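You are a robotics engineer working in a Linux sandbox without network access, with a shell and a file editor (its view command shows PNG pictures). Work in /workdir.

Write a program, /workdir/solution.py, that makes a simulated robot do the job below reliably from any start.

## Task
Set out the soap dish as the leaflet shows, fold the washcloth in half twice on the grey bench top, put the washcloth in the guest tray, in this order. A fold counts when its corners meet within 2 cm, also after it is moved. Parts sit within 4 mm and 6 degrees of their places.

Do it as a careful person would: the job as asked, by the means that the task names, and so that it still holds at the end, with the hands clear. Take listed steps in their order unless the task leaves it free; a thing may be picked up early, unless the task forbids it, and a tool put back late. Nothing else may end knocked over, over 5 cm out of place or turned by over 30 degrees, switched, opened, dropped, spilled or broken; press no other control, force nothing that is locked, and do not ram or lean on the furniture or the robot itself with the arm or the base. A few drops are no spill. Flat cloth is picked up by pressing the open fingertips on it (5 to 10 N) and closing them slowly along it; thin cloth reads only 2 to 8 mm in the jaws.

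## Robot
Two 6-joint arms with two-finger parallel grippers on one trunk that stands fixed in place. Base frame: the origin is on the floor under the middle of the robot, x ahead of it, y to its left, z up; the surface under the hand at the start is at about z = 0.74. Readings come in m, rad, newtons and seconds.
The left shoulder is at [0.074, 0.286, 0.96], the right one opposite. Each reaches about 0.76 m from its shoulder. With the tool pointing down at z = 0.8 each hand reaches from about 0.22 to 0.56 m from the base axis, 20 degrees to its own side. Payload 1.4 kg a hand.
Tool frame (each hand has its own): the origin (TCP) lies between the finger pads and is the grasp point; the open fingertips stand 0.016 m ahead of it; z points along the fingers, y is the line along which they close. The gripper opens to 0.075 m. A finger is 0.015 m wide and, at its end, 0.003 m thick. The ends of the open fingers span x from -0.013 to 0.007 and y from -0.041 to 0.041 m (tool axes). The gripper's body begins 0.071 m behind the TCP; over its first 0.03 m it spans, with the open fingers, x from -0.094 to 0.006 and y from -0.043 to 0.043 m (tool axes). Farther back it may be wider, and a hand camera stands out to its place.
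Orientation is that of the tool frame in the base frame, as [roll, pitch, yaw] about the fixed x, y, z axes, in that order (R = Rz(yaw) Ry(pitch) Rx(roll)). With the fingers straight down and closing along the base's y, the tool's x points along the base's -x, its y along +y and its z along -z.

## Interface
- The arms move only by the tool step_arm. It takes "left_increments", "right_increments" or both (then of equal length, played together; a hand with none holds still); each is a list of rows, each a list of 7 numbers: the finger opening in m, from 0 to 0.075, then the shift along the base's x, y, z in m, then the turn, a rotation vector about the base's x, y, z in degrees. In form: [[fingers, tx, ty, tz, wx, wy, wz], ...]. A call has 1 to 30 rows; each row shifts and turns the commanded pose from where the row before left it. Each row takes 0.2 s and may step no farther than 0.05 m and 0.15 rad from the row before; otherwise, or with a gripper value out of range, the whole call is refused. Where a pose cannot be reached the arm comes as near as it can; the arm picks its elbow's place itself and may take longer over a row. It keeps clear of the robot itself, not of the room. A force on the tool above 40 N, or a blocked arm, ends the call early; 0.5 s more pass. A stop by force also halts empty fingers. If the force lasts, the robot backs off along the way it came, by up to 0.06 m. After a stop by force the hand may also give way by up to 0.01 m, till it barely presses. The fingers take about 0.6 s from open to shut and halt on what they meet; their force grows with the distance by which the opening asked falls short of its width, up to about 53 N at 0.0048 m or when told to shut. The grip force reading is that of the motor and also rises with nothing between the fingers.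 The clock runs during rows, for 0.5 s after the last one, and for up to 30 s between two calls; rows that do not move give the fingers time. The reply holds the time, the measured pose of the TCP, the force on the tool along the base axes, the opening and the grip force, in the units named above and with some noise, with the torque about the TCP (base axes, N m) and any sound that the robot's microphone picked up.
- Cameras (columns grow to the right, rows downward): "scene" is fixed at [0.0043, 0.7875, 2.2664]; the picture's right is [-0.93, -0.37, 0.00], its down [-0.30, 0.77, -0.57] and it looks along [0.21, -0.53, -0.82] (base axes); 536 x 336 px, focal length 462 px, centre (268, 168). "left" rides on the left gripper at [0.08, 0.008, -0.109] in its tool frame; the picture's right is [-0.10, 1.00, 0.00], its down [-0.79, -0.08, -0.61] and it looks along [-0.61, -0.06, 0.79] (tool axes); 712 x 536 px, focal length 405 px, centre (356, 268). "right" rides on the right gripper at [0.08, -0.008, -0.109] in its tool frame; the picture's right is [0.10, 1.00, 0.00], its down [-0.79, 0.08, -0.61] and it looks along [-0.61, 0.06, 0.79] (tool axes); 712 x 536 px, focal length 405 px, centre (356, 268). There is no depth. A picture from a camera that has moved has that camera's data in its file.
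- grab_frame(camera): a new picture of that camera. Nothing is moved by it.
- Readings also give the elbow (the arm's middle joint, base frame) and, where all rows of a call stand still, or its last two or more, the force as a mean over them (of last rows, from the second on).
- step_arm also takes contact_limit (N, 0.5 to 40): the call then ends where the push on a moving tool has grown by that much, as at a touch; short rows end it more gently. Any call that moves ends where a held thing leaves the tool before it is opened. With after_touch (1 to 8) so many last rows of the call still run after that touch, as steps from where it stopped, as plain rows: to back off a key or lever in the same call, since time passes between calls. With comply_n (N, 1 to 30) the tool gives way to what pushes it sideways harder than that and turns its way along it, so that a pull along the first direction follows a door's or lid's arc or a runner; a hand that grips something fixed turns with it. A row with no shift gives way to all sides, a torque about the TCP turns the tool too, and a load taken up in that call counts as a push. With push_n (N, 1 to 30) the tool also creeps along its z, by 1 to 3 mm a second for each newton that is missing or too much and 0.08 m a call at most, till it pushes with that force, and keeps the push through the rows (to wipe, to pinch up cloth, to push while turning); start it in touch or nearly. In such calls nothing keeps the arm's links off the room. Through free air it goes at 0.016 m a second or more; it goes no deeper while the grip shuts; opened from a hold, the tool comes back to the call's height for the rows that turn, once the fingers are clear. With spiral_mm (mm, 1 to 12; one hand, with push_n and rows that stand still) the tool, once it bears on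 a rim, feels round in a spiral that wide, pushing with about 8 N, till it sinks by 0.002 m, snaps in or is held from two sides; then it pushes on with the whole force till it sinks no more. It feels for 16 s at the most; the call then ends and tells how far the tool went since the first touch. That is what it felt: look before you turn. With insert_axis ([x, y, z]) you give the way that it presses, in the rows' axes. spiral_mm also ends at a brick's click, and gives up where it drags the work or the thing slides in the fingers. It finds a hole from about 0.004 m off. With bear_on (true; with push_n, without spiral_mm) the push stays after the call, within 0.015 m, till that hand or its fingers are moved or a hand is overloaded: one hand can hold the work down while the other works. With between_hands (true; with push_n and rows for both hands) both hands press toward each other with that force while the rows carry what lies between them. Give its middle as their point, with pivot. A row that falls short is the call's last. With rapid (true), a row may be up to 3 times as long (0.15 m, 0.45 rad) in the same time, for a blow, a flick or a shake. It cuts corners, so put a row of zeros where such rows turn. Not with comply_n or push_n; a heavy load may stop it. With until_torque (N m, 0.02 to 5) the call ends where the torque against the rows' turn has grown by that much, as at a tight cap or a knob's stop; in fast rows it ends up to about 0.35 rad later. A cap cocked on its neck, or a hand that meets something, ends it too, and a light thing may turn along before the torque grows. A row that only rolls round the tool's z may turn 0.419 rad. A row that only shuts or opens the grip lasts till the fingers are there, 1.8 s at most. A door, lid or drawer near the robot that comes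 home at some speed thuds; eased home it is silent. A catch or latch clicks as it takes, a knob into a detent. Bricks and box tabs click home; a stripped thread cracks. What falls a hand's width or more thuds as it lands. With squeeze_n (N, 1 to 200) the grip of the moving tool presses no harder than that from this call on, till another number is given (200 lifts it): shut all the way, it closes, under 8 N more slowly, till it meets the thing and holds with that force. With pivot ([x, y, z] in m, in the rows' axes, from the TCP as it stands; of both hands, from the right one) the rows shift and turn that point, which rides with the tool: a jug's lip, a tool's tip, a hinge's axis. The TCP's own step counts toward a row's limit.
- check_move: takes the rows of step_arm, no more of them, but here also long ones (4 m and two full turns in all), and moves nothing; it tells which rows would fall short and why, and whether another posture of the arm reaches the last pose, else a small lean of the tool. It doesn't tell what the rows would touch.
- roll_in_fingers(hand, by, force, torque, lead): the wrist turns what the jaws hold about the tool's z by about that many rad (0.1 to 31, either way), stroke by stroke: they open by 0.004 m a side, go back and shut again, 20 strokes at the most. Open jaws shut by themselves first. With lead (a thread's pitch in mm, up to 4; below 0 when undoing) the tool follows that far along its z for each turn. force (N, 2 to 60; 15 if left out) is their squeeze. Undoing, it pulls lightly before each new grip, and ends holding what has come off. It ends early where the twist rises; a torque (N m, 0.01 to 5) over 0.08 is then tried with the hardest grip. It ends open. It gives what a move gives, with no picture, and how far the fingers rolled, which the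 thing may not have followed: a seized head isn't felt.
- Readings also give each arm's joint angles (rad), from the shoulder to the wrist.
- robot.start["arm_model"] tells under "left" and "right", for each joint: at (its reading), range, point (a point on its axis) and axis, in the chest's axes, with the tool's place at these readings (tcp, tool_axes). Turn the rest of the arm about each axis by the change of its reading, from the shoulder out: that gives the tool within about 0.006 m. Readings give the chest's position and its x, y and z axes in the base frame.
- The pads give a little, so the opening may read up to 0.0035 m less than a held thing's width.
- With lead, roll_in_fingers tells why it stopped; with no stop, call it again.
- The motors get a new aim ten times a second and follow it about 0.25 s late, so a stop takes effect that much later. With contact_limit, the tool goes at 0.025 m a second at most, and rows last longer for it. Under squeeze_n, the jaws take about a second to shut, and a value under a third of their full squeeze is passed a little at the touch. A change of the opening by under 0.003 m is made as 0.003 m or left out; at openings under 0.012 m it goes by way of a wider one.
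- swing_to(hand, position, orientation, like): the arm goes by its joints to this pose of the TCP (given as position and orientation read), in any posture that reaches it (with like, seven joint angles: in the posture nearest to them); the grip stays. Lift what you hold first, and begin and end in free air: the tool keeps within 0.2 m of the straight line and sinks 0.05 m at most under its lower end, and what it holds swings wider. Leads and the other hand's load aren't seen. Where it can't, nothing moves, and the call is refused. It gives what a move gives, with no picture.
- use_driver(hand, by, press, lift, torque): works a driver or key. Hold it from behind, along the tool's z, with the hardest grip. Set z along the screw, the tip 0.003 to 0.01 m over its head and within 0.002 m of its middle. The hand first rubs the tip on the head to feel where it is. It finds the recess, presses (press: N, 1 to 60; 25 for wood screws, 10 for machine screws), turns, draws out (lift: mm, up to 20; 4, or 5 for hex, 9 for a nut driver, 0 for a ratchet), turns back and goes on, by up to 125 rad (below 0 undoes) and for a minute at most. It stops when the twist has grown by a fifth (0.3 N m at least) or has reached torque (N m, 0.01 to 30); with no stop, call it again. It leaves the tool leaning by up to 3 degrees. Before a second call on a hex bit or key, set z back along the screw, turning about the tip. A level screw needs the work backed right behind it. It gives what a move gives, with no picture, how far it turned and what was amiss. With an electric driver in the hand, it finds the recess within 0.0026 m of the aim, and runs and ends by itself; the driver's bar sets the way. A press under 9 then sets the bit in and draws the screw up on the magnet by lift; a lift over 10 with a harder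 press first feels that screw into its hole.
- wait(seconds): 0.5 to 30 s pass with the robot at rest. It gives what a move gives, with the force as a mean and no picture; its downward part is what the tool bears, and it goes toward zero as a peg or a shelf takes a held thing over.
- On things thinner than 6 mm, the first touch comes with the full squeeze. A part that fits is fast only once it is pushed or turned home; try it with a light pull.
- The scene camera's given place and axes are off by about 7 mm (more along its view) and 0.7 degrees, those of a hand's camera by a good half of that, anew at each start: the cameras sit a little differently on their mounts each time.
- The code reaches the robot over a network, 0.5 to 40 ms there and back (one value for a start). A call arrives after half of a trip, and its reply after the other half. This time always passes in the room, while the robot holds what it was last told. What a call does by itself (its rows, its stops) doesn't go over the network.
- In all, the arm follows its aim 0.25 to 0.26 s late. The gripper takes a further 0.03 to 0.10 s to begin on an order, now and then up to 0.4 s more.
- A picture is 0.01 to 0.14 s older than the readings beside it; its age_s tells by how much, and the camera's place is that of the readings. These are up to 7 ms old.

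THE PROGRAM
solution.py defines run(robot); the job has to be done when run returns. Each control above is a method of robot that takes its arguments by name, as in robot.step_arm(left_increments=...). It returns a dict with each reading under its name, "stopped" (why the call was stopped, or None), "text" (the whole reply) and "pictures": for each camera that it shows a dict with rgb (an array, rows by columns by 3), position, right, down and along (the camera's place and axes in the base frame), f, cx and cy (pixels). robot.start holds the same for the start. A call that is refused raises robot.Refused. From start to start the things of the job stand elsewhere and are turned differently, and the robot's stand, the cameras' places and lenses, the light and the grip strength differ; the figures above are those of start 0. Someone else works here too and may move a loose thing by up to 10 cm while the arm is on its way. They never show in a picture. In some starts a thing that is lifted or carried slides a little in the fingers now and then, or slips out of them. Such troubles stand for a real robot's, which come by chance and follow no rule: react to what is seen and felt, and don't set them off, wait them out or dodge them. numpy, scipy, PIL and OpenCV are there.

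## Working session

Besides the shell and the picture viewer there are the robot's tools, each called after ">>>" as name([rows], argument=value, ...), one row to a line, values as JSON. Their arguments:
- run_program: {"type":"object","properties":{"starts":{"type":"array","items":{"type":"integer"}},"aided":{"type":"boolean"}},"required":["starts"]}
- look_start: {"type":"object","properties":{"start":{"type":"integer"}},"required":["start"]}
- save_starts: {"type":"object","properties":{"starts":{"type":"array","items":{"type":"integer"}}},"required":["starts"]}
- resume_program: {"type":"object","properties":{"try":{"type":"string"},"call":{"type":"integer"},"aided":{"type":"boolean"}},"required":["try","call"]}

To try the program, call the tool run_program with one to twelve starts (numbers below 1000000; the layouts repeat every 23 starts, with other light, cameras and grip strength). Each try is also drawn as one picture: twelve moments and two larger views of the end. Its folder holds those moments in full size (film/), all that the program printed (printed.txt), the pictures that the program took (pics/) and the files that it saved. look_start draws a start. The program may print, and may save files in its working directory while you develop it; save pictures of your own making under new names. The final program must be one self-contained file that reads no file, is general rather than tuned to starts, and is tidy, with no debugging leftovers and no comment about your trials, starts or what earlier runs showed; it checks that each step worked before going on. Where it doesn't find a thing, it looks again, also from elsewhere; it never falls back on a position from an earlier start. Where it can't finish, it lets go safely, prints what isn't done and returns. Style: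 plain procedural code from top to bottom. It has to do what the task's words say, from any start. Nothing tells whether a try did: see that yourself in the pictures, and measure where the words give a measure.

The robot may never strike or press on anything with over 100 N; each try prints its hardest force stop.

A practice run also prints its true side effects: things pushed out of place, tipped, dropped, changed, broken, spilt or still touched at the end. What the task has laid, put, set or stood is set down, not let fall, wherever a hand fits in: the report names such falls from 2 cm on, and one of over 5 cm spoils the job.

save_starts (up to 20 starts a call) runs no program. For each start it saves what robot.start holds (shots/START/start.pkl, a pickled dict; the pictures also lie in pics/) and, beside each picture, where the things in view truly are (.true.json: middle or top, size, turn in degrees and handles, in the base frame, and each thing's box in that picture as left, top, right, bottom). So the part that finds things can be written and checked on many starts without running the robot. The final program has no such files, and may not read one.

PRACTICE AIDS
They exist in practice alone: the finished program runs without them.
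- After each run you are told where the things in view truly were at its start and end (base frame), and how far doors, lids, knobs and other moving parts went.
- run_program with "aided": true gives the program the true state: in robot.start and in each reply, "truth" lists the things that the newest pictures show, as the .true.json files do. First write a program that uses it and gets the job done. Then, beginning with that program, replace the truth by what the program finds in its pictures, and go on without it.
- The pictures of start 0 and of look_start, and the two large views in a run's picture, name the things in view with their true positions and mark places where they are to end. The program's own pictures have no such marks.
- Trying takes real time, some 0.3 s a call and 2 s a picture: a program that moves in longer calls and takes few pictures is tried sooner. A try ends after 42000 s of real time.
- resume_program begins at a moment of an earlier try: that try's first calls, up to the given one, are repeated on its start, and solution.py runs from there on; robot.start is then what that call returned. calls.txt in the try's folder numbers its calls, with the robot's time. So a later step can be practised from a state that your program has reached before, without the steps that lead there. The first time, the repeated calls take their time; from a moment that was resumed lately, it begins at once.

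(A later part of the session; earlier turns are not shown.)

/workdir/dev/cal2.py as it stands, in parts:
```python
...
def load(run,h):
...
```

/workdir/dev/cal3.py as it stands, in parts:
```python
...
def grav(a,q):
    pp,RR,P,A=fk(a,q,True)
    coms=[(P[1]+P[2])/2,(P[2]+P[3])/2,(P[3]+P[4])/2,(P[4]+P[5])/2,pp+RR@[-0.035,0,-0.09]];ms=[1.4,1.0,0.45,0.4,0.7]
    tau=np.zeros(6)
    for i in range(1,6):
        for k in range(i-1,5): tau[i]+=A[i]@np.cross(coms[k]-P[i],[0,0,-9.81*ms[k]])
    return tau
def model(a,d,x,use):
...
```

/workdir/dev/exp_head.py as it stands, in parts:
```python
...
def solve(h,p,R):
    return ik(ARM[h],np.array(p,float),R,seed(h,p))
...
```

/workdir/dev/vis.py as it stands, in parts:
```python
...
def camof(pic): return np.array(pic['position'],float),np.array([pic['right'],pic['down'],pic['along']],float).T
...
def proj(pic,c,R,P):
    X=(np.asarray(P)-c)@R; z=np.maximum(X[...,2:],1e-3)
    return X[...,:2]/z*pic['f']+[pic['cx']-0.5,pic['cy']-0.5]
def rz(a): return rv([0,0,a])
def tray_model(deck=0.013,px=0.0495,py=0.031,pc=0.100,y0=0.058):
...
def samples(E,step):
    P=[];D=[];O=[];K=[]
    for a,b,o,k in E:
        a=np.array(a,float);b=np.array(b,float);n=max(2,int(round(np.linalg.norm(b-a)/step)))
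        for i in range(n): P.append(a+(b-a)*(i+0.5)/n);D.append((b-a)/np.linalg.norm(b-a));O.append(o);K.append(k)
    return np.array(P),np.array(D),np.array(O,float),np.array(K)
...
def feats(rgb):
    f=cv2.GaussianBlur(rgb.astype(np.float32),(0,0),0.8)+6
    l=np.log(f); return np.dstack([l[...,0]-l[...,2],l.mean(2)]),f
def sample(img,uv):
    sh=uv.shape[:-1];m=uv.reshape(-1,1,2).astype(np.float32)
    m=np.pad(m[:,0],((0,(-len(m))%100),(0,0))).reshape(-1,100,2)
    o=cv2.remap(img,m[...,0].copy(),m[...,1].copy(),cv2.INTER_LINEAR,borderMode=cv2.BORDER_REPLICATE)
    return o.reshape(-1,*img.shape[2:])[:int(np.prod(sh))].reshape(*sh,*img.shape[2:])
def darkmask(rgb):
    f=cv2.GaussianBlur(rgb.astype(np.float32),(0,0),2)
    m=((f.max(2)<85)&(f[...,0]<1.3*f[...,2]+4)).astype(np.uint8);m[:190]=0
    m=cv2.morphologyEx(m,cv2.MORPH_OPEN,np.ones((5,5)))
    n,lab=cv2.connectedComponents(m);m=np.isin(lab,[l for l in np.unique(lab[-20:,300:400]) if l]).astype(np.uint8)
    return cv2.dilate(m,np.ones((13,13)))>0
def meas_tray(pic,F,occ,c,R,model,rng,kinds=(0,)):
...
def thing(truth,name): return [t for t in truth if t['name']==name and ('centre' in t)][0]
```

View /workdir/view/m.png

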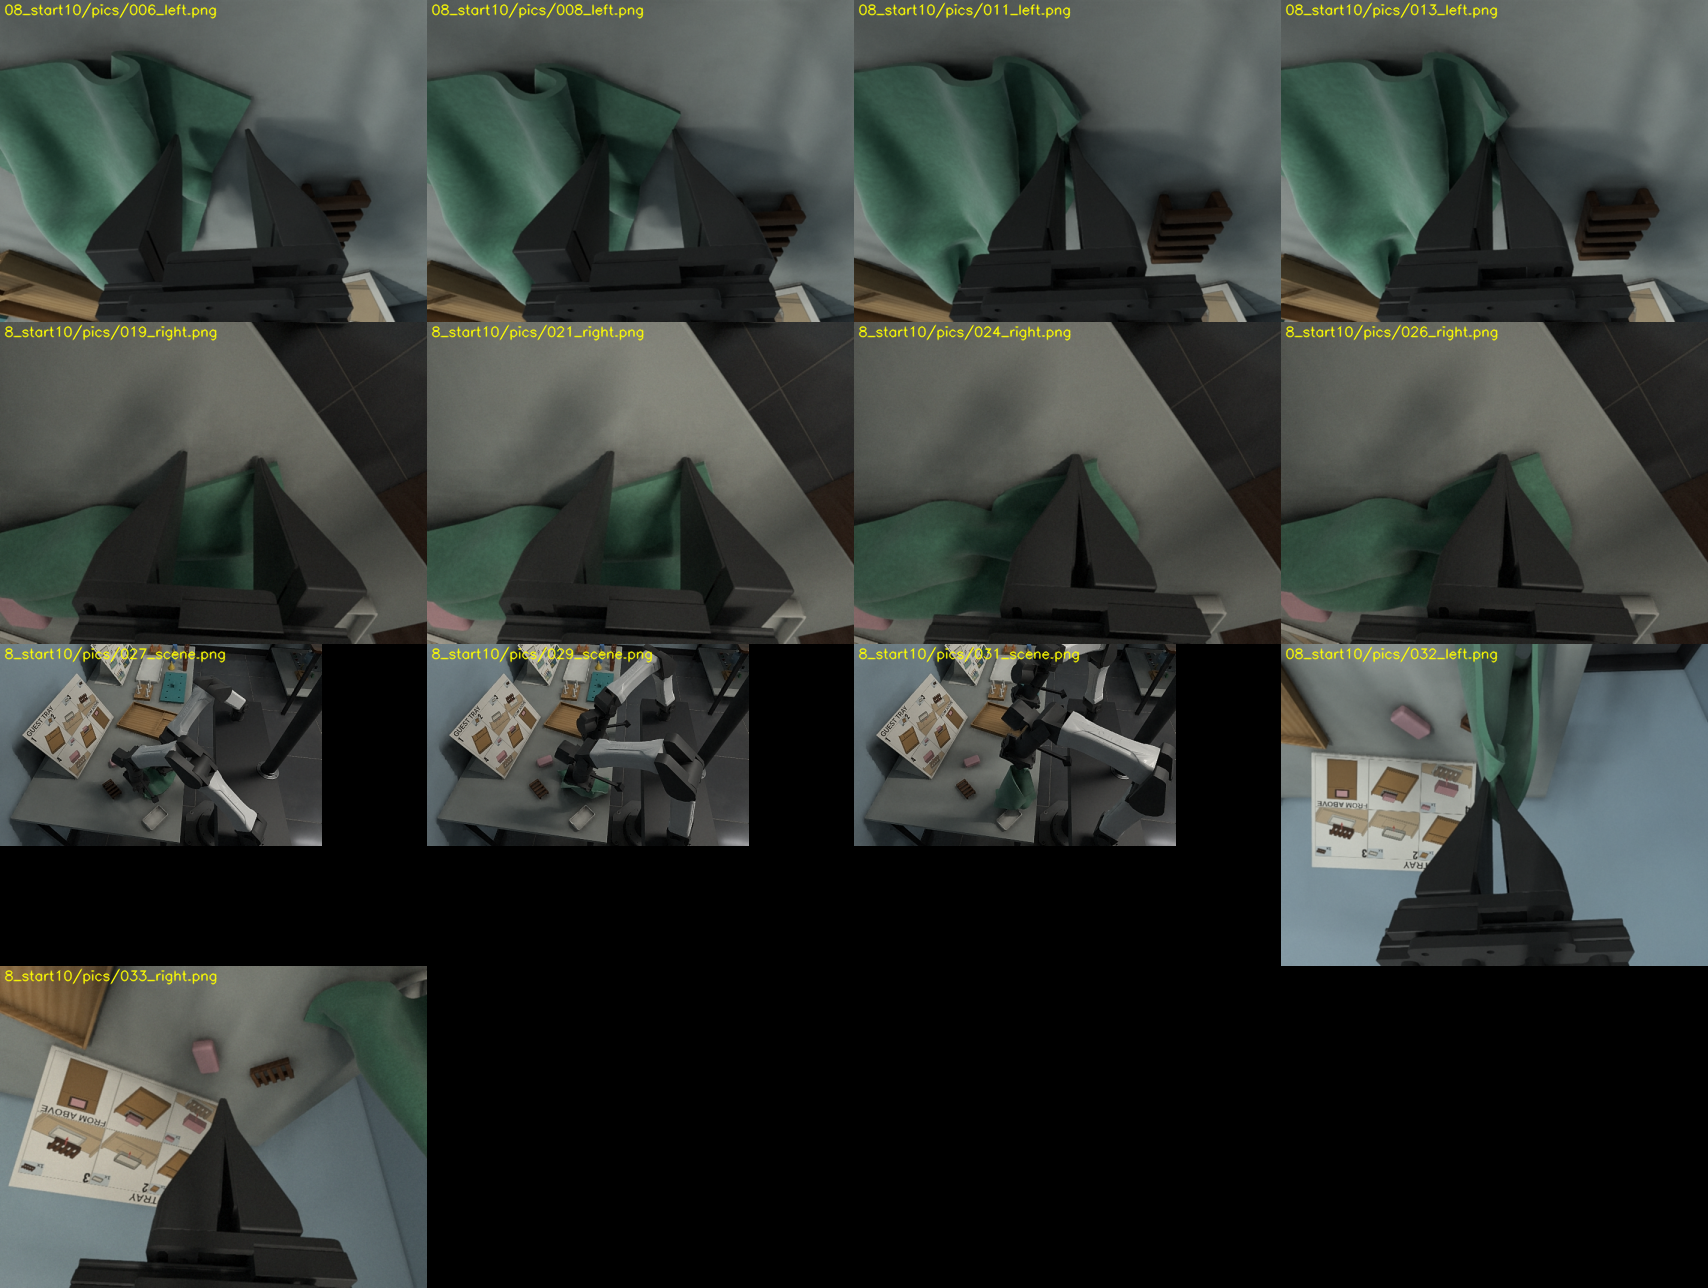

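```bash
cd /workdir/dev; cat > cal5.py <<'EOF'
from cal3 import *
import scipy.sparse as sp
# bundle adjustment on edges
def gather(run):
    st,out=pickle.load(open(f'/workdir/runs/{run}/cal.pkl','rb'));M=tray_model();res=[]
    aD={h:load(run,h) for h in('right','left')};cnt={'right':0,'left':0}
    for o in out:
        h=o['r']['cam'];d=aD[h][1][cnt[h]];cnt[h]+=1;pic=o['r']['pic']
        F,f=feats(pic['rgb']);occ=darkmask(pic['rgb'])
        idx,q,n,P,K=meas_tray(pic,F,occ,o['ct'],o['Rt'],M,4,(0,1,2,3))
        if LIN:
            s=np.arange(-3,3.1,0.5);t=np.c_[-n[:,1],n[:,0]]
            G=q[:,None,None]+n[:,None,None]*s[None,:,None,None]+t[:,None,None]*np.arange(-3,4,1.5)[None,None,:,None]
            pr=sample(f,G).mean(2);g=np.linalg.norm(pr[:,2:]-pr[:,:-2],axis=2)**2;w=np.exp(-0.5*(s[1:-1]/1.5)**2)
            q=q+n*((g*w*s[1:-1]).sum(1)/(g*w).sum(1))[:,None]*1.5
        d.update(h=h,a=aD[h][0],pic=pic,idx=idx,uv=q,n=n,K=K,tau=grav(aD[h][0],d['q']));res.append(d)
    return st,res
LIN=int(sys.argv[2]);run=sys.argv[1]
st,D=gather(run);tr=thing(st['truth'],'guest tray')
T0=np.array(tr['centre'][:2]+[0.74]);N=len(D)
dims0=np.array([0.013,0.0495,0.031,0.100,0.058]);P0=samples(tray_model()[1],0.006)[0]
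dP=[]
for k in range(5):
    e=dims0.copy();e[k]+=1e-5;dP.append((samples(tray_model(*e)[1],0.006)[0]-P0)/1e-5)
dP=np.array(dP)
NG=2*45+6
def pic_res(d,i,x):
    y=x[:45] if d['h']=='right' else x[45:90];z=x[NG+6*i:NG+6*i+6]
    yy=y[:42].copy();yy[:6]+=z
    c,R=model(d['a'],d,yy,'Bg');Rt=rz(np.radians(tr['yaw'])+x[95])
    P=(P0[d['idx']]+np.tensordot(x[90:95]*0.1,dP[:,d['idx']],1))@Rt.T+T0
    X=(P-c)@R;u=X[:,:2]/X[:,2:];u=u*(1+y[42]*0.2+y[43]*(u**2).sum(1,keepdims=True))
    return ((u*d['pic']['f']+[355.5,267.5]-d['uv'])*d['n']).sum(1)/0.4
pri=np.r_[np.full(NG,0.05),np.tile(np.radians([0.15,0.15,0.15,0.6,0.6,0.6]),N)]
for o in(0,45):pri[o+6:o+9]=0.01;pri[o+12:o+15]=0.006;pri[o+9:o+12]=0.02
x=np.zeros(NG+6*N)
for it in range(12):
    H=np.diag(1/pri**2);g=x/pri**2;RR=[]
    for i,d in enumerate(D):
        r=pic_res(d,i,x);o=0 if d['h']=='right' else 45
        cols=list(range(o,o+24))+[o+42,o+43]+list(range(90,96))+list(range(NG+6*i,NG+6*i+6));Jm=[]
        for c in cols:
            e=x.copy();e[c]+=1e-6;Jm.append((pic_res(d,i,e)-r)/1e-6)
        Jm=np.array(Jm).T;w=1/(1+(r/max(1.5,40*0.5**it))**2)/4
        H[np.ix_(cols,cols)]+=Jm.T@(Jm*w[:,None]);g[cols]+=Jm.T@(w*r);RR.append(r*0.4)
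    x-=np.linalg.solve(H,g)
print('dims',dims0+x[90:95]*0.1,'res',np.median(abs(np.concatenate(RR))),[round(float(np.median(np.concatenate([r[d['K']==k] for r,d in zip(RR,D)]))),2) for k in range(4)])
Z=np.degrees(x[NG:].reshape(-1,6))
for h,o in(('right',0),('left',45)):
    y=x[o:o+45];print(h,'off',np.round(np.degrees(y[:6]),1),'cam',np.round(y[12:15]*1000,1),np.round(np.degrees(y[15:18]),1),'base',np.round(y[6:9]*1000),np.round(np.degrees(y[9:12]),1),'g',np.round(np.degrees(y[18:24]*.05),2),'f',round(y[42]*.2,4),'k1',round(y[43],4))
    I=[i for i,d in enumerate(D) if d['h']==h];print('  nuis sd',Z[I].std(0))
    for j in(3,4):
        I.sort(key=lambda i:D[i]['tau'][j]);print('  j',j,' '.join(f"{D[i]['tau'][j]:.2f}{'+' if D[i]['dq'][j]>0 else '-'}:{Z[i,j]:.1f}" for i in I))
EOF
python3 cal5.py 005_start5 0; python3 cal5.py 005_start5 1|grep -v '  j'; python3 cal5.py 005_start9 1
```

```text
Traceback (most recent call last):
  File "/workdir/dev/cal5.py", line 24, in <module>
    e=dims0.copy();e[k]+=1e-5;dP.append((samples(tray_model(*e)[1],0.006)[0]-P0)/1e-5)
                                         ~~~~~~~~~~~~~~~~~~~~~~~~~~~~~~~~~~~^~~
ValueError: operands could not be broadcast together with shapes (532,3) (530,3) 
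Traceback (most recent call last):
  File "/workdir/dev/cal5.py", line 24, in <module>
    e=dims0.copy();e[k]+=1e-5;dP.append((samples(tray_model(*e)[1],0.006)[0]-P0)/1e-5)
                                         ~~~~~~~~~~~~~~~~~~~~~~~~~~~~~~~~~~~^~~
ValueError: operands could not be broadcast together with shapes (532,3) (530,3) 
Traceback (most recent call last):
  File "/workdir/dev/cal5.py", line 24, in <module>
    e=dims0.copy();e[k]+=1e-5;dP.append((samples(tray_model(*e)[1],0.006)[0]-P0)/1e-5)
                                         ~~~~~~~~~~~~~~~~~~~~~~~~~~~~~~~~~~~^~~
ValueError: operands could not be broadcast together with shapes (532,3) (530,3) 
```

```bash
cd /workdir/dev; sed -i 's/e\[k\]+=1e-5;dP.append((samples(tray_model(\*e)\[1\],0.006)\[0\]-P0)\/1e-5)/e[k]-=1e-5;dP.append((P0-samples(tray_model(*e)[1],0.006)[0])\/1e-5)/' cal5.py; sed -i 's/int(round(np.linalg.norm(b-a)\/step))/int(np.linalg.norm(b-a)\/step+0.27)/' vis.py; python3 cal5.py 005_start5 0; python3 cal5.py 005_start5 1|grep -v '  j'; python3 cal5.py 005_start9 1
```

```text
dims [0.0125 0.0486 0.03   0.1003 0.058 ] res 0.2278886208314394 [0.07, 0.05, 0.02, 0.02]
right off [ 0.4  0.2 -0.8  3.2  2.4 -2.1] cam [-2.2 -2.2  1.8] [ 0.1 -0.3 -0.8] base [11.  4. -3.] [-0.1 -0.7  0.1] g [0.   0.09 0.1  0.03 0.01 0.  ] f 0.0012 k1 0.0043
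  nuis sd [0.136  0.3849 0.2424 0.5297 0.2504 0.5312]
  j 3 -0.02+:-0.2 0.02+:-0.4 0.08-:-0.2 0.08+:-0.7 0.19+:-0.1 0.20+:-0.2 0.21+:-0.1 0.25+:-0.5 0.26-:0.4 0.28-:0.5 0.29+:-0.1 0.29+:0.0 0.29+:2.1 0.30+:-0.2 0.37-:-0.1 0.38+:-0.4 0.42-:0.3 0.45-:-0.2 0.50-:-0.0 0.56-:0.1 0.66+:-0.1 0.71-:0.2
  j 4 -0.19+:-0.1 -0.17+:-0.3 -0.16+:0.0 -0.15-:0.1 -0.12-:0.1 -0.09+:-0.2 -0.04+:-0.2 -0.03+:-0.3 -0.01-:0.1 0.01+:-0.3 0.03-:0.3 0.05-:0.1 0.05-:0.1 0.06-:0.2 0.07+:0.6 0.07-:0.1 0.09-:-0.1 0.09-:-0.5 0.10-:0.1 0.12-:0.3 0.13-:-0.3 0.19+:0.2
left off [ 0.6  1.5 -0.4 -0.1  2.1  1.1] cam [ 3.   2.6 -2.2] [ 0.5  0.  -2.7] base [-3.  2.  6.] [ 0.5 -1.5 -0.1] g [ 0.    0.01 -0.03  0.01  0.02  0.  ] f -0.0024 k1 0.0018
  nuis sd [0.1718 0.1743 0.0725 0.3993 0.3824 0.4263]
  j 3 0.46+:-0.6 0.48+:-0.2 0.51+:-0.6 0.51-:-0.0 0.56+:-0.3 0.59-:0.1 0.60+:-0.1 0.60-:-0.0 0.62-:0.1 0.62+:-0.3 0.63-:1.3 0.63-:0.3 0.66-:0.1 0.69-:0.1 0.69-:0.4 0.69+:-0.4 0.70-:0.5 0.71+:-0.3 0.71-:-0.1 0.72-:0.2 0.73-:0.1 0.74-:-0.3
  j 4 -0.16+:-0.9 -0.10+:-0.1 -0.06+:0.2 -0.05+:-0.6 -0.04+:0.2 -0.03+:-0.4 -0.03+:-0.1 -0.02+:-0.4 0.00-:0.3 0.01-:-0.2 0.04+:-0.1 0.04-:0.3 0.04+:0.0 0.06-:-0.2 0.06-:0.6 0.06+:0.1 0.07-:0.0 0.07-:0.5 0.09-:-0.5 0.10-:0.5 0.12+:0.3 0.14-:0.5
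dims [0.0127 0.0487 0.03   0.1005 0.0584] res 0.22843072197582048 [0.21, 0.24, 0.02, 0.02]
right off [ 0.4 -0.5 -1.   3.4  2.2 -2.1] cam [-3.1 -2.4  2.8] [ 0.2 -0.3 -0.9] base [10.  5. -3.] [-0.6 -0.1  0.1] g [ 0.    0.08  0.12  0.03 -0.01  0.  ] f 0.0003 k1 0.003
  nuis sd [0.1246 0.3833 0.2381 0.5521 0.2355 0.5497]
left off [ 0.7  0.9  0.4 -0.3  2.2  1.3] cam [ 2.4  2.1 -0.7] [ 0.3 -0.  -2.6] base [-2.  1.  3.] [ 0.6 -1.5 -0.1] g [ 0.   -0.04 -0.01  0.01  0.02  0.  ] f -0.0007 k1 -0.0027
  nuis sd [0.173  0.1529 0.052  0.3546 0.3676 0.3835]
dims [0.0133 0.0484 0.0301 0.1001 0.0582] res 0.2309631691651554 [0.22, 0.32, -0.01, -0.02]
right off [ 0.8  0.1 -0.3  2.2  2.3  2.6] cam [-0.7  2.1  4. ] [-0.2 -0.2  0.6] base [10. -2. -3.] [-0.  -0.2  0.2] g [ 0.   -0.01  0.07  0.03  0.01  0.  ] f -0.0065 k1 -0.0053
  nuis sd [0.1128 0.1084 0.0808 0.27   0.2184 0.5705]
  j 3 -0.03+:-0.4 0.04+:-0.4 0.05+:-0.1 0.08-:0.1 0.13+:-0.3 0.19+:0.0 0.22+:-0.2 0.24+:-0.0 0.25-:0.1 0.26-:0.5 0.26+:-0.2 0.28-:0.3 0.30+:0.1 0.31+:-0.2 0.38+:-0.3 0.40-:0.1 0.42+:-0.1 0.43-:0.1 0.50-:0.8 0.50-:0.1 0.54+:0.0 0.71-:0.1
  j 4 -0.20-:-0.2 -0.18+:0.1 -0.16+:-0.1 -0.15-:0.1 -0.15+:-0.6 -0.11-:0.1 -0.09+:-0.3 -0.04+:-0.2 -0.04+:-0.1 0.03-:0.5 0.05-:0.0 0.07-:0.1 0.07+:0.1 0.07-:0.2 0.09-:-0.0 0.10+:0.0 0.10-:0.1 0.13+:0.1 0.13-:-0.2 0.14-:0.0 0.16-:0.1 0.19+:0.3
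left off [-0.1 -1.9  1.2  1.  -0.3  4. ] cam [ 1.7 -4.8 -0.8] [-0.1 -0.5 -1.7] base [ 6. -1. -1.] [ 1.7 -0.5 -0. ] g [ 0.    0.06 -0.01 -0.01  0.01  0.  ] f -0.0055 k1 -0.0117
  nuis sd [0.1608 0.1162 0.0792 0.3447 0.2914 0.376 ]
  j 3 0.49+:0.2 0.51+:-0.0 0.56-:0.1 0.59-:-0.0 0.59+:-0.1 0.60-:-0.2 0.60-:-0.1 0.61+:-0.1 0.61+:-0.4 0.63-:0.8 0.67-:0.2 0.68-:0.6 0.69+:-0.6 0.69-:0.3 0.69+:-0.1 0.70+:0.1 0.71-:-0.2 0.71-:0.6 0.71-:0.1 0.73+:-0.3 0.74-:-0.0 0.88+:-0.6
  j 4 -0.11+:-0.6 -0.08+:0.2 -0.06+:-0.3 -0.04+:-0.3 -0.04+:0.0 -0.03+:-0.3 -0.03+:-0.1 -0.02+:-0.3 0.01+:-0.2 0.03-:0.6 0.04+:0.0 0.04+:-0.2 0.04+:-0.1 0.06-:0.2 0.06-:0.4 0.07-:-0.1 0.07-:0.4 0.07+:-0.0 0.07-:0.3 0.09-:0.2 0.09-:0.4 0.11-:-0.2
```

```bash
cd /workdir/dev
python3 - <<'EOF'
from vis import *
L=pickle.load(open('/workdir/runs/005_start5/log.pkl','rb'))
o=[]
for w in(0.075,0.0):
    I=[r['pic']['rgb'] for t,r in L if t=='pic' and r['cam']=='right' and abs(r['read']['right_grip_width']-w)<0.002]
    m=np.median(I,0)[180:];o.append(np.clip((m/255)**0.6*330,0,255)[...,::-1])
im=cv2.resize(np.vstack(o).astype(np.uint8),None,fx=2,fy=2,interpolation=cv2.INTER_CUBIC)
cv2.imwrite('/workdir/view/m.png',im)
p=[r for t,r in L if t=='pic' and r['cam']=='right'][1];rd=p['read'];Rt=Rot.from_euler('xyz',rd['right_orientation']).as_matrix();c,R=camof(p['pic']);print(Rt.T@(c-rd['right_position']),Rt.T@R)
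EOF
```

```text
[ 0.0794 -0.0084 -0.1107] [[ 0.1023 -0.7897 -0.6049]
 [ 0.9947  0.0807  0.0628]
 [-0.0008 -0.6082  0.7939]]
```

View /workdir/view/m.png

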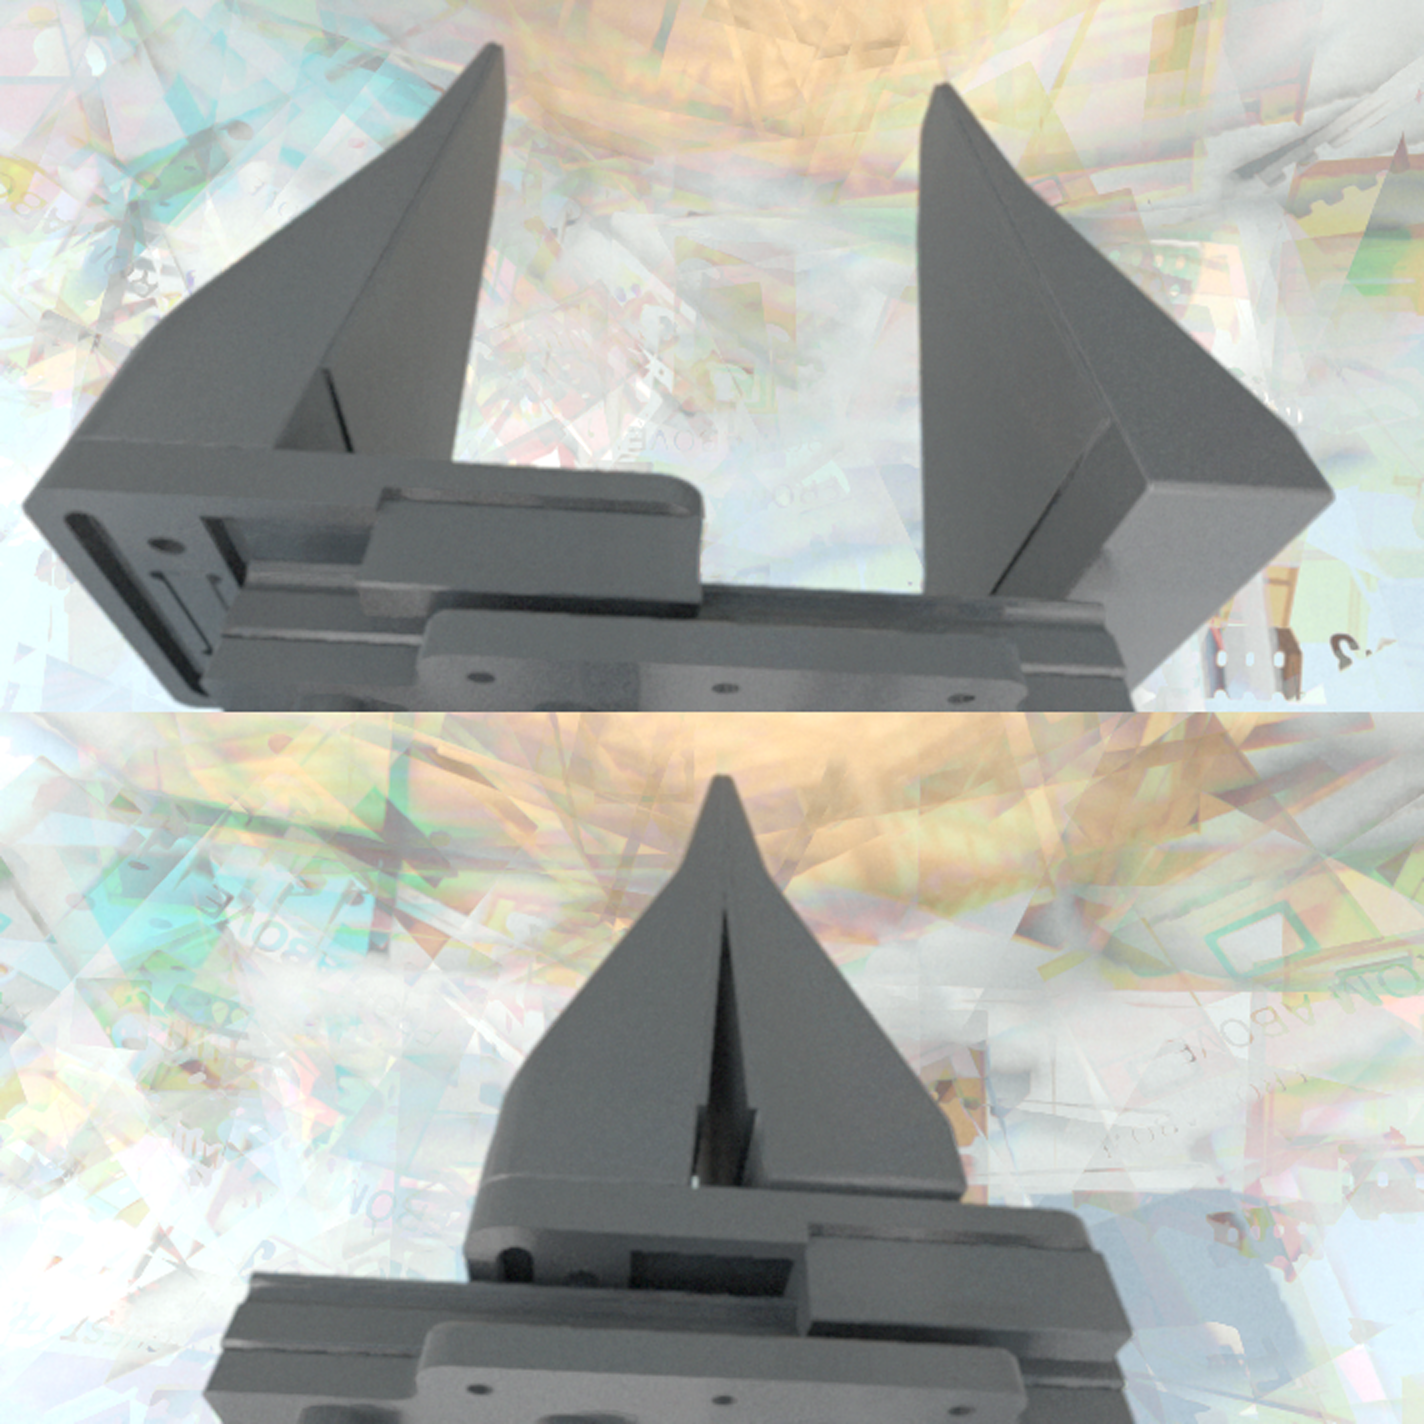

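```bash
cd /workdir/dev; python3 - <<'EOF'
from vis import *
def apex(g,u0,v0):
    x0,y0=int(u0)-45,int(v0)-40
    w=cv2.resize(g[y0:y0+100,x0:x0+90],None,fx=4,fy=4,interpolation=cv2.INTER_LINEAR)
    lo=np.percentile(w[-60:],15);hi=np.median(w[:160])
    if hi<1.8*lo+5:return None
    m=(w<lo+0.45*(hi-lo)).astype(np.uint8);m=cv2.morphologyEx(m,cv2.MORPH_OPEN,np.ones((9,9)))
    n,lab,st,_=cv2.connectedComponentsWithStats(m);l=np.bincount(lab[-1][lab[-1]>0]).argmax();ys,xs=np.nonzero(lab==l)
    if ys.min()<8:return None
    return np.array([x0+(xs[ys<ys.min()+10].mean()+.5)/4-.5,y0+(ys.min())/4-.5])
for h in('left','right'):
    out=[];M=[]
    for s in range(23):
        st=pickle.load(open(f'/workdir/shots/{s}/start.pkl','rb'));pic=st['pictures'][h];c,R=camof(pic)
        Rt=Rot.from_euler('xyz',st[h+'_orientation']).as_matrix();cp=Rt.T@(c-st[h+'_position']);cR=Rt.T@R;M.append(np.r_[cp,cR.ravel()])
        g=cv2.GaussianBlur(pic['rgb'].max(2).astype(np.float32),(0,0),0.7)
        U=proj(pic,cp,cR,np.array([[0.003,-0.039,0.016],[0.003,0.039,0.016]]));a=[apex(g,*u) for u in U]
        if a[0] is None or a[1] is None:continue
        f=lambda x:(proj(pic,cp,cR,np.array([[x[0]-x[3]*0.039,x[1]-0.039,x[2]],[x[0]+x[3]*0.039,x[1]+0.039,x[2]]]))-a).ravel()
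        x=least_squares(f,[0,0,0.016,0],x_scale=0.01).x;out.append(np.r_[s,x[:3]*1000,np.degrees(x[3])])
    out=np.array(out);print(h,'\n',out.round(1).T,'\nmean',out.mean(0),'sd',out.std(0));print(np.mean(M,0),np.std(M,0))
# triangulate finger outline
L=pickle.load(open('/workdir/runs/005_start5/log.pkl','rb'));st=L[0][1];pic=st['pictures']['right'];c,R=camof(pic)
Rt=Rot.from_euler('xyz',st['right_orientation']).as_matrix();cp=Rt.T@(c-st['right_position']);cR=Rt.T@R
px=lambda u:np.array([u[0]/2,u[1]/2+180])
A=np.array([px((493,42)),px((943,83))])
f=lambda x:(proj(pic,cp+x[:3],cR@rz(x[3]),np.array([[0.0035,-0.039,0.016],[0.0035,0.039,0.016]]))-A).ravel()
x=least_squares(f,np.zeros(4),x_scale=0.01).x;print(x);cp=cp+x[:3];cR=cR@rz(x[3])
for s,o,cl in[(-1,(493,42),(718,62)),(-1,(412,132),(678,160)),(-1,(150,330),(510,372)),(-1,(80,440),(490,463)),(-1,(25,507),(465,538)),(-1,(700,490),(1085,510)),(1,(1022,178),(768,168)),(1,(1292,428),(945,403)),(1,(1334,495),(966,482))]:
    f=lambda p:np.r_[proj(pic,cp,cR,p+[0,s*0.0375,0])-px(o),proj(pic,cp,cR,p)-px(cl)]
    r=least_squares(f,[0,0,0],x_scale=0.01);print(s,r.x,r.fun)
for s,u in[(-1,(505,100)),(-1,(452,462)),(1,(921,140)),(1,(924,592))]:
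    d=cR@np.r_[(px(u)-[355.5,267.5])/405.1,1];print(s,cp+d*(s*0.0375-cp[1])/d[1])
for u in[(700,585),(1105,605),(200,712),(1135,712)]:
    d=cR@np.r_[(px(u)-[355.5,267.5])/405.1,1];print(cp+d*(-0.071-cp[2])/d[2])
EOF
```

```text
Traceback (most recent call last):
  File "<stdin>", line 17, in <module>
  File "<stdin>", line 8, in apex
ValueError: attempt to get argmax of an empty sequence
```

```bash
cd /workdir/dev; cat > fing.py <<'EOF'
from vis import *
def apex(g,u0,v0):
    x0,y0=int(u0)-45,int(v0)-40
    w=cv2.resize(g[y0:y0+100,x0:x0+90],None,fx=4,fy=4,interpolation=cv2.INTER_LINEAR)
    lo=np.percentile(w[-60:],15);hi=np.median(w[:160])
    if hi<1.6*lo+5:return None
    m=(w<lo+0.45*(hi-lo)).astype(np.uint8);m=cv2.morphologyEx(m,cv2.MORPH_OPEN,np.ones((9,9)))
    n,lab,st,_=cv2.connectedComponentsWithStats(m)
    if not lab[-1].any():return None
    l=np.bincount(lab[-1][lab[-1]>0]).argmax();ys,xs=np.nonzero(lab==l)
    if ys.min()<8 or np.ptp(xs[ys<ys.min()+10])>50:return None
    return np.array([x0+(xs[ys<ys.min()+10].mean()+.5)/4-.5,y0+(ys.min())/4-.5])
for h in('left','right'):
    out=[];M=[]
    for s in range(23):
        st=pickle.load(open(f'/workdir/shots/{s}/start.pkl','rb'));pic=st['pictures'][h];c,R=camof(pic)
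        Rt=Rot.from_euler('xyz',st[h+'_orientation']).as_matrix();cp=Rt.T@(c-st[h+'_position']);cR=Rt.T@R;M.append(np.r_[cp,cR.ravel()])
        g=cv2.GaussianBlur(pic['rgb'].max(2).astype(np.float32),(0,0),0.7)
        U=proj(pic,cp,cR,np.array([[0.003,-0.039,0.016],[0.003,0.039,0.016]]));a=[apex(g,*u) for u in U]
        if a[0] is None or a[1] is None:continue
        f=lambda x:(proj(pic,cp,cR,np.array([[x[0]-x[3]*0.039,x[1]-0.039,x[2]],[x[0]+x[3]*0.039,x[1]+0.039,x[2]]]))-a).ravel()
        x=least_squares(f,[0,0,0.016,0],x_scale=0.01).x;out.append(np.r_[s,x[:3]*1000,np.degrees(x[3])])
    out=np.array(out);print(h,'\n',out.round(1).T,'\nmean',out.mean(0),'sd',out.std(0));print(np.mean(M,0),np.std(M,0))
L=pickle.load(open('/workdir/runs/005_start5/log.pkl','rb'));st=L[0][1];pic=st['pictures']['right'];c,R=camof(pic)
Rt=Rot.from_euler('xyz',st['right_orientation']).as_matrix();cp=Rt.T@(c-st['right_position']);cR=Rt.T@R
px=lambda u:np.array([u[0]/2,u[1]/2+180])
A=np.array([px((493,42)),px((943,83))])
f=lambda x:(proj(pic,cp+x[:3],cR@rz(x[3]),np.array([[0.0035,-0.039,0.016],[0.0035,0.039,0.016]]))-A).ravel()
x=least_squares(f,np.zeros(4),x_scale=0.01).x;print(x);cp=cp+x[:3];cR=cR@rz(x[3])
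for s,o,cl in[(-1,(493,42),(718,62)),(-1,(412,132),(678,160)),(-1,(150,330),(510,372)),(-1,(80,440),(490,463)),(-1,(25,507),(465,538)),(-1,(700,490),(1085,510)),(1,(1022,178),(768,168)),(1,(1292,428),(945,403)),(1,(1334,495),(966,482))]:
    f=lambda p:np.r_[proj(pic,cp,cR,p+[0,s*0.0375,0])-px(o),proj(pic,cp,cR,p)-px(cl)]
    r=least_squares(f,[0,0,0],x_scale=0.01);print(s,r.x,r.fun)
for s,u in[(-1,(505,100)),(-1,(452,462)),(1,(921,140)),(1,(924,592))]:
    d=cR@np.r_[(px(u)-[355.5,267.5])/405.1,1];print(s,cp+d*(s*0.0375-cp[1])/d[1])
for u in[(700,585),(1105,605),(200,712),(1135,712)]:
    d=cR@np.r_[(px(u)-[355.5,267.5])/405.1,1];print(cp+d*(-0.071-cp[2])/d[2])
EOF
python3 fing.py
```

```text
left 
 [[  0.    1.    4.    5.    8.   12.   16.   19.   20.   21.   22. ]
 [  7.3   8.    8.9   4.2  -6.8   3.2   4.3   7.  -10.3   2.1   8.9]
 [  0.2   2.   -0.6  -6.3  10.6  -1.3   0.8  -0.4   9.3  -0.4  -0.3]
 [ 16.2  13.4  14.7  16.4  45.8  15.4  15.5  14.5  50.8  16.7  13.8]
 [  0.4   0.4   0.4  -0.6  -4.8   0.5   0.3   0.1  -3.   -1.9   0.5]] 
mean [11.6364  3.3255  1.2589 21.1975 -0.6974] sd [ 7.9917  6.0692  4.5651 12.8657  1.6846]
[ 0.0803  0.0077 -0.1088 -0.0977 -0.7869 -0.6093  0.9952 -0.0774 -0.0597 -0.0002 -0.6122  0.7907] [0.0006 0.0004 0.0002 0.0008 0.0006 0.0007 0.0001 0.0009 0.0007 0.0009 0.0007 0.0005]
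right 
 [[ 1.   2.   3.   4.   6.   7.   8.   9.  10.  11.  12.  13.  14.  15.  17.  20.  21.  22. ]
 [ 7.7 11.4  9.7  4.6  3.2  7.5 10.3  6.1  9.9  5.2  8.3  2.7 11.   3.3  5.3  5.8 -3.4  9.6]
 [ 7.7 -2.2  1.5  2.8 -3.8 -5.3 -3.2 -1.5  4.   5.8  1.3 -0.6 -0.5 -0.5  0.7  0.7 -1.1 -3.2]
 [ 8.2  9.   6.  12.  14.  13.4  8.4 10.6  7.2 16.9 13.4 11.2  6.9 14.  19.  11.1 23.9 12.2]
 [ 1.3  0.   0.  -0.1  0.3 -0.1  0.4  0.3  0.   0.1  0.2  0.5 -0.3  0.2  0.2  0.1  0.2 -0.1]] 
mean [10.8333  6.5733  0.1352 12.0722  0.1761] sd [6.3092 3.6323 3.2788 4.4183 0.3451]
[ 0.08   -0.0078 -0.1102  0.0972 -0.7871 -0.6091  0.9953  0.0768  0.0595  0.     -0.612   0.7908] [0.0008 0.0003 0.0008 0.0009 0.0006 0.0009 0.0001 0.0008 0.0009 0.0008 0.0009 0.0007]
[-0.0068 -0.0006  0.004  -0.006 ]
-1 [ 0.0051 -0.0008  0.0133] [ 0.0113 -0.124  -0.0115  0.126 ]
-1 [ 0.004  -0.0066 -0.013 ] [-0.1175  1.4023  0.1199 -1.4301]
-1 [ 0.0018 -0.0232 -0.0498] [-0.2931  4.3308  0.3009 -4.4455]
-1 [ 0.0022 -0.0227 -0.0621] [ 0.0249 -0.4136 -0.0257  0.426 ]
-1 [ 0.0017 -0.0234 -0.0689] [-0.092   1.6752  0.095  -1.7291]
-1 [ 0.0032  0.0349 -0.064 ] [ 0.0413 -0.6957 -0.0425  0.7162]
1 [ 0.0043  0.0065 -0.0129] [-0.2385  2.8402  0.234  -2.7865]
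1 [ 0.0062  0.0222 -0.0547] [ 0.0305 -0.457  -0.0297  0.445 ]
1 [ 0.0047  0.0231 -0.0621] [-0.1485  2.4202  0.1444 -2.3528]
-1 [-0.0078 -0.0375  0.0157]
-1 [-0.043  -0.0375 -0.0339]
1 [-0.0074  0.0375  0.0138]
1 [-0.0521  0.0375 -0.0457]
[-0.0009 -0.0022 -0.071 ]
[-0.0007  0.0357 -0.071 ]
[-0.0366 -0.0557 -0.071 ]
[-0.025   0.0492 -0.071 ]
```

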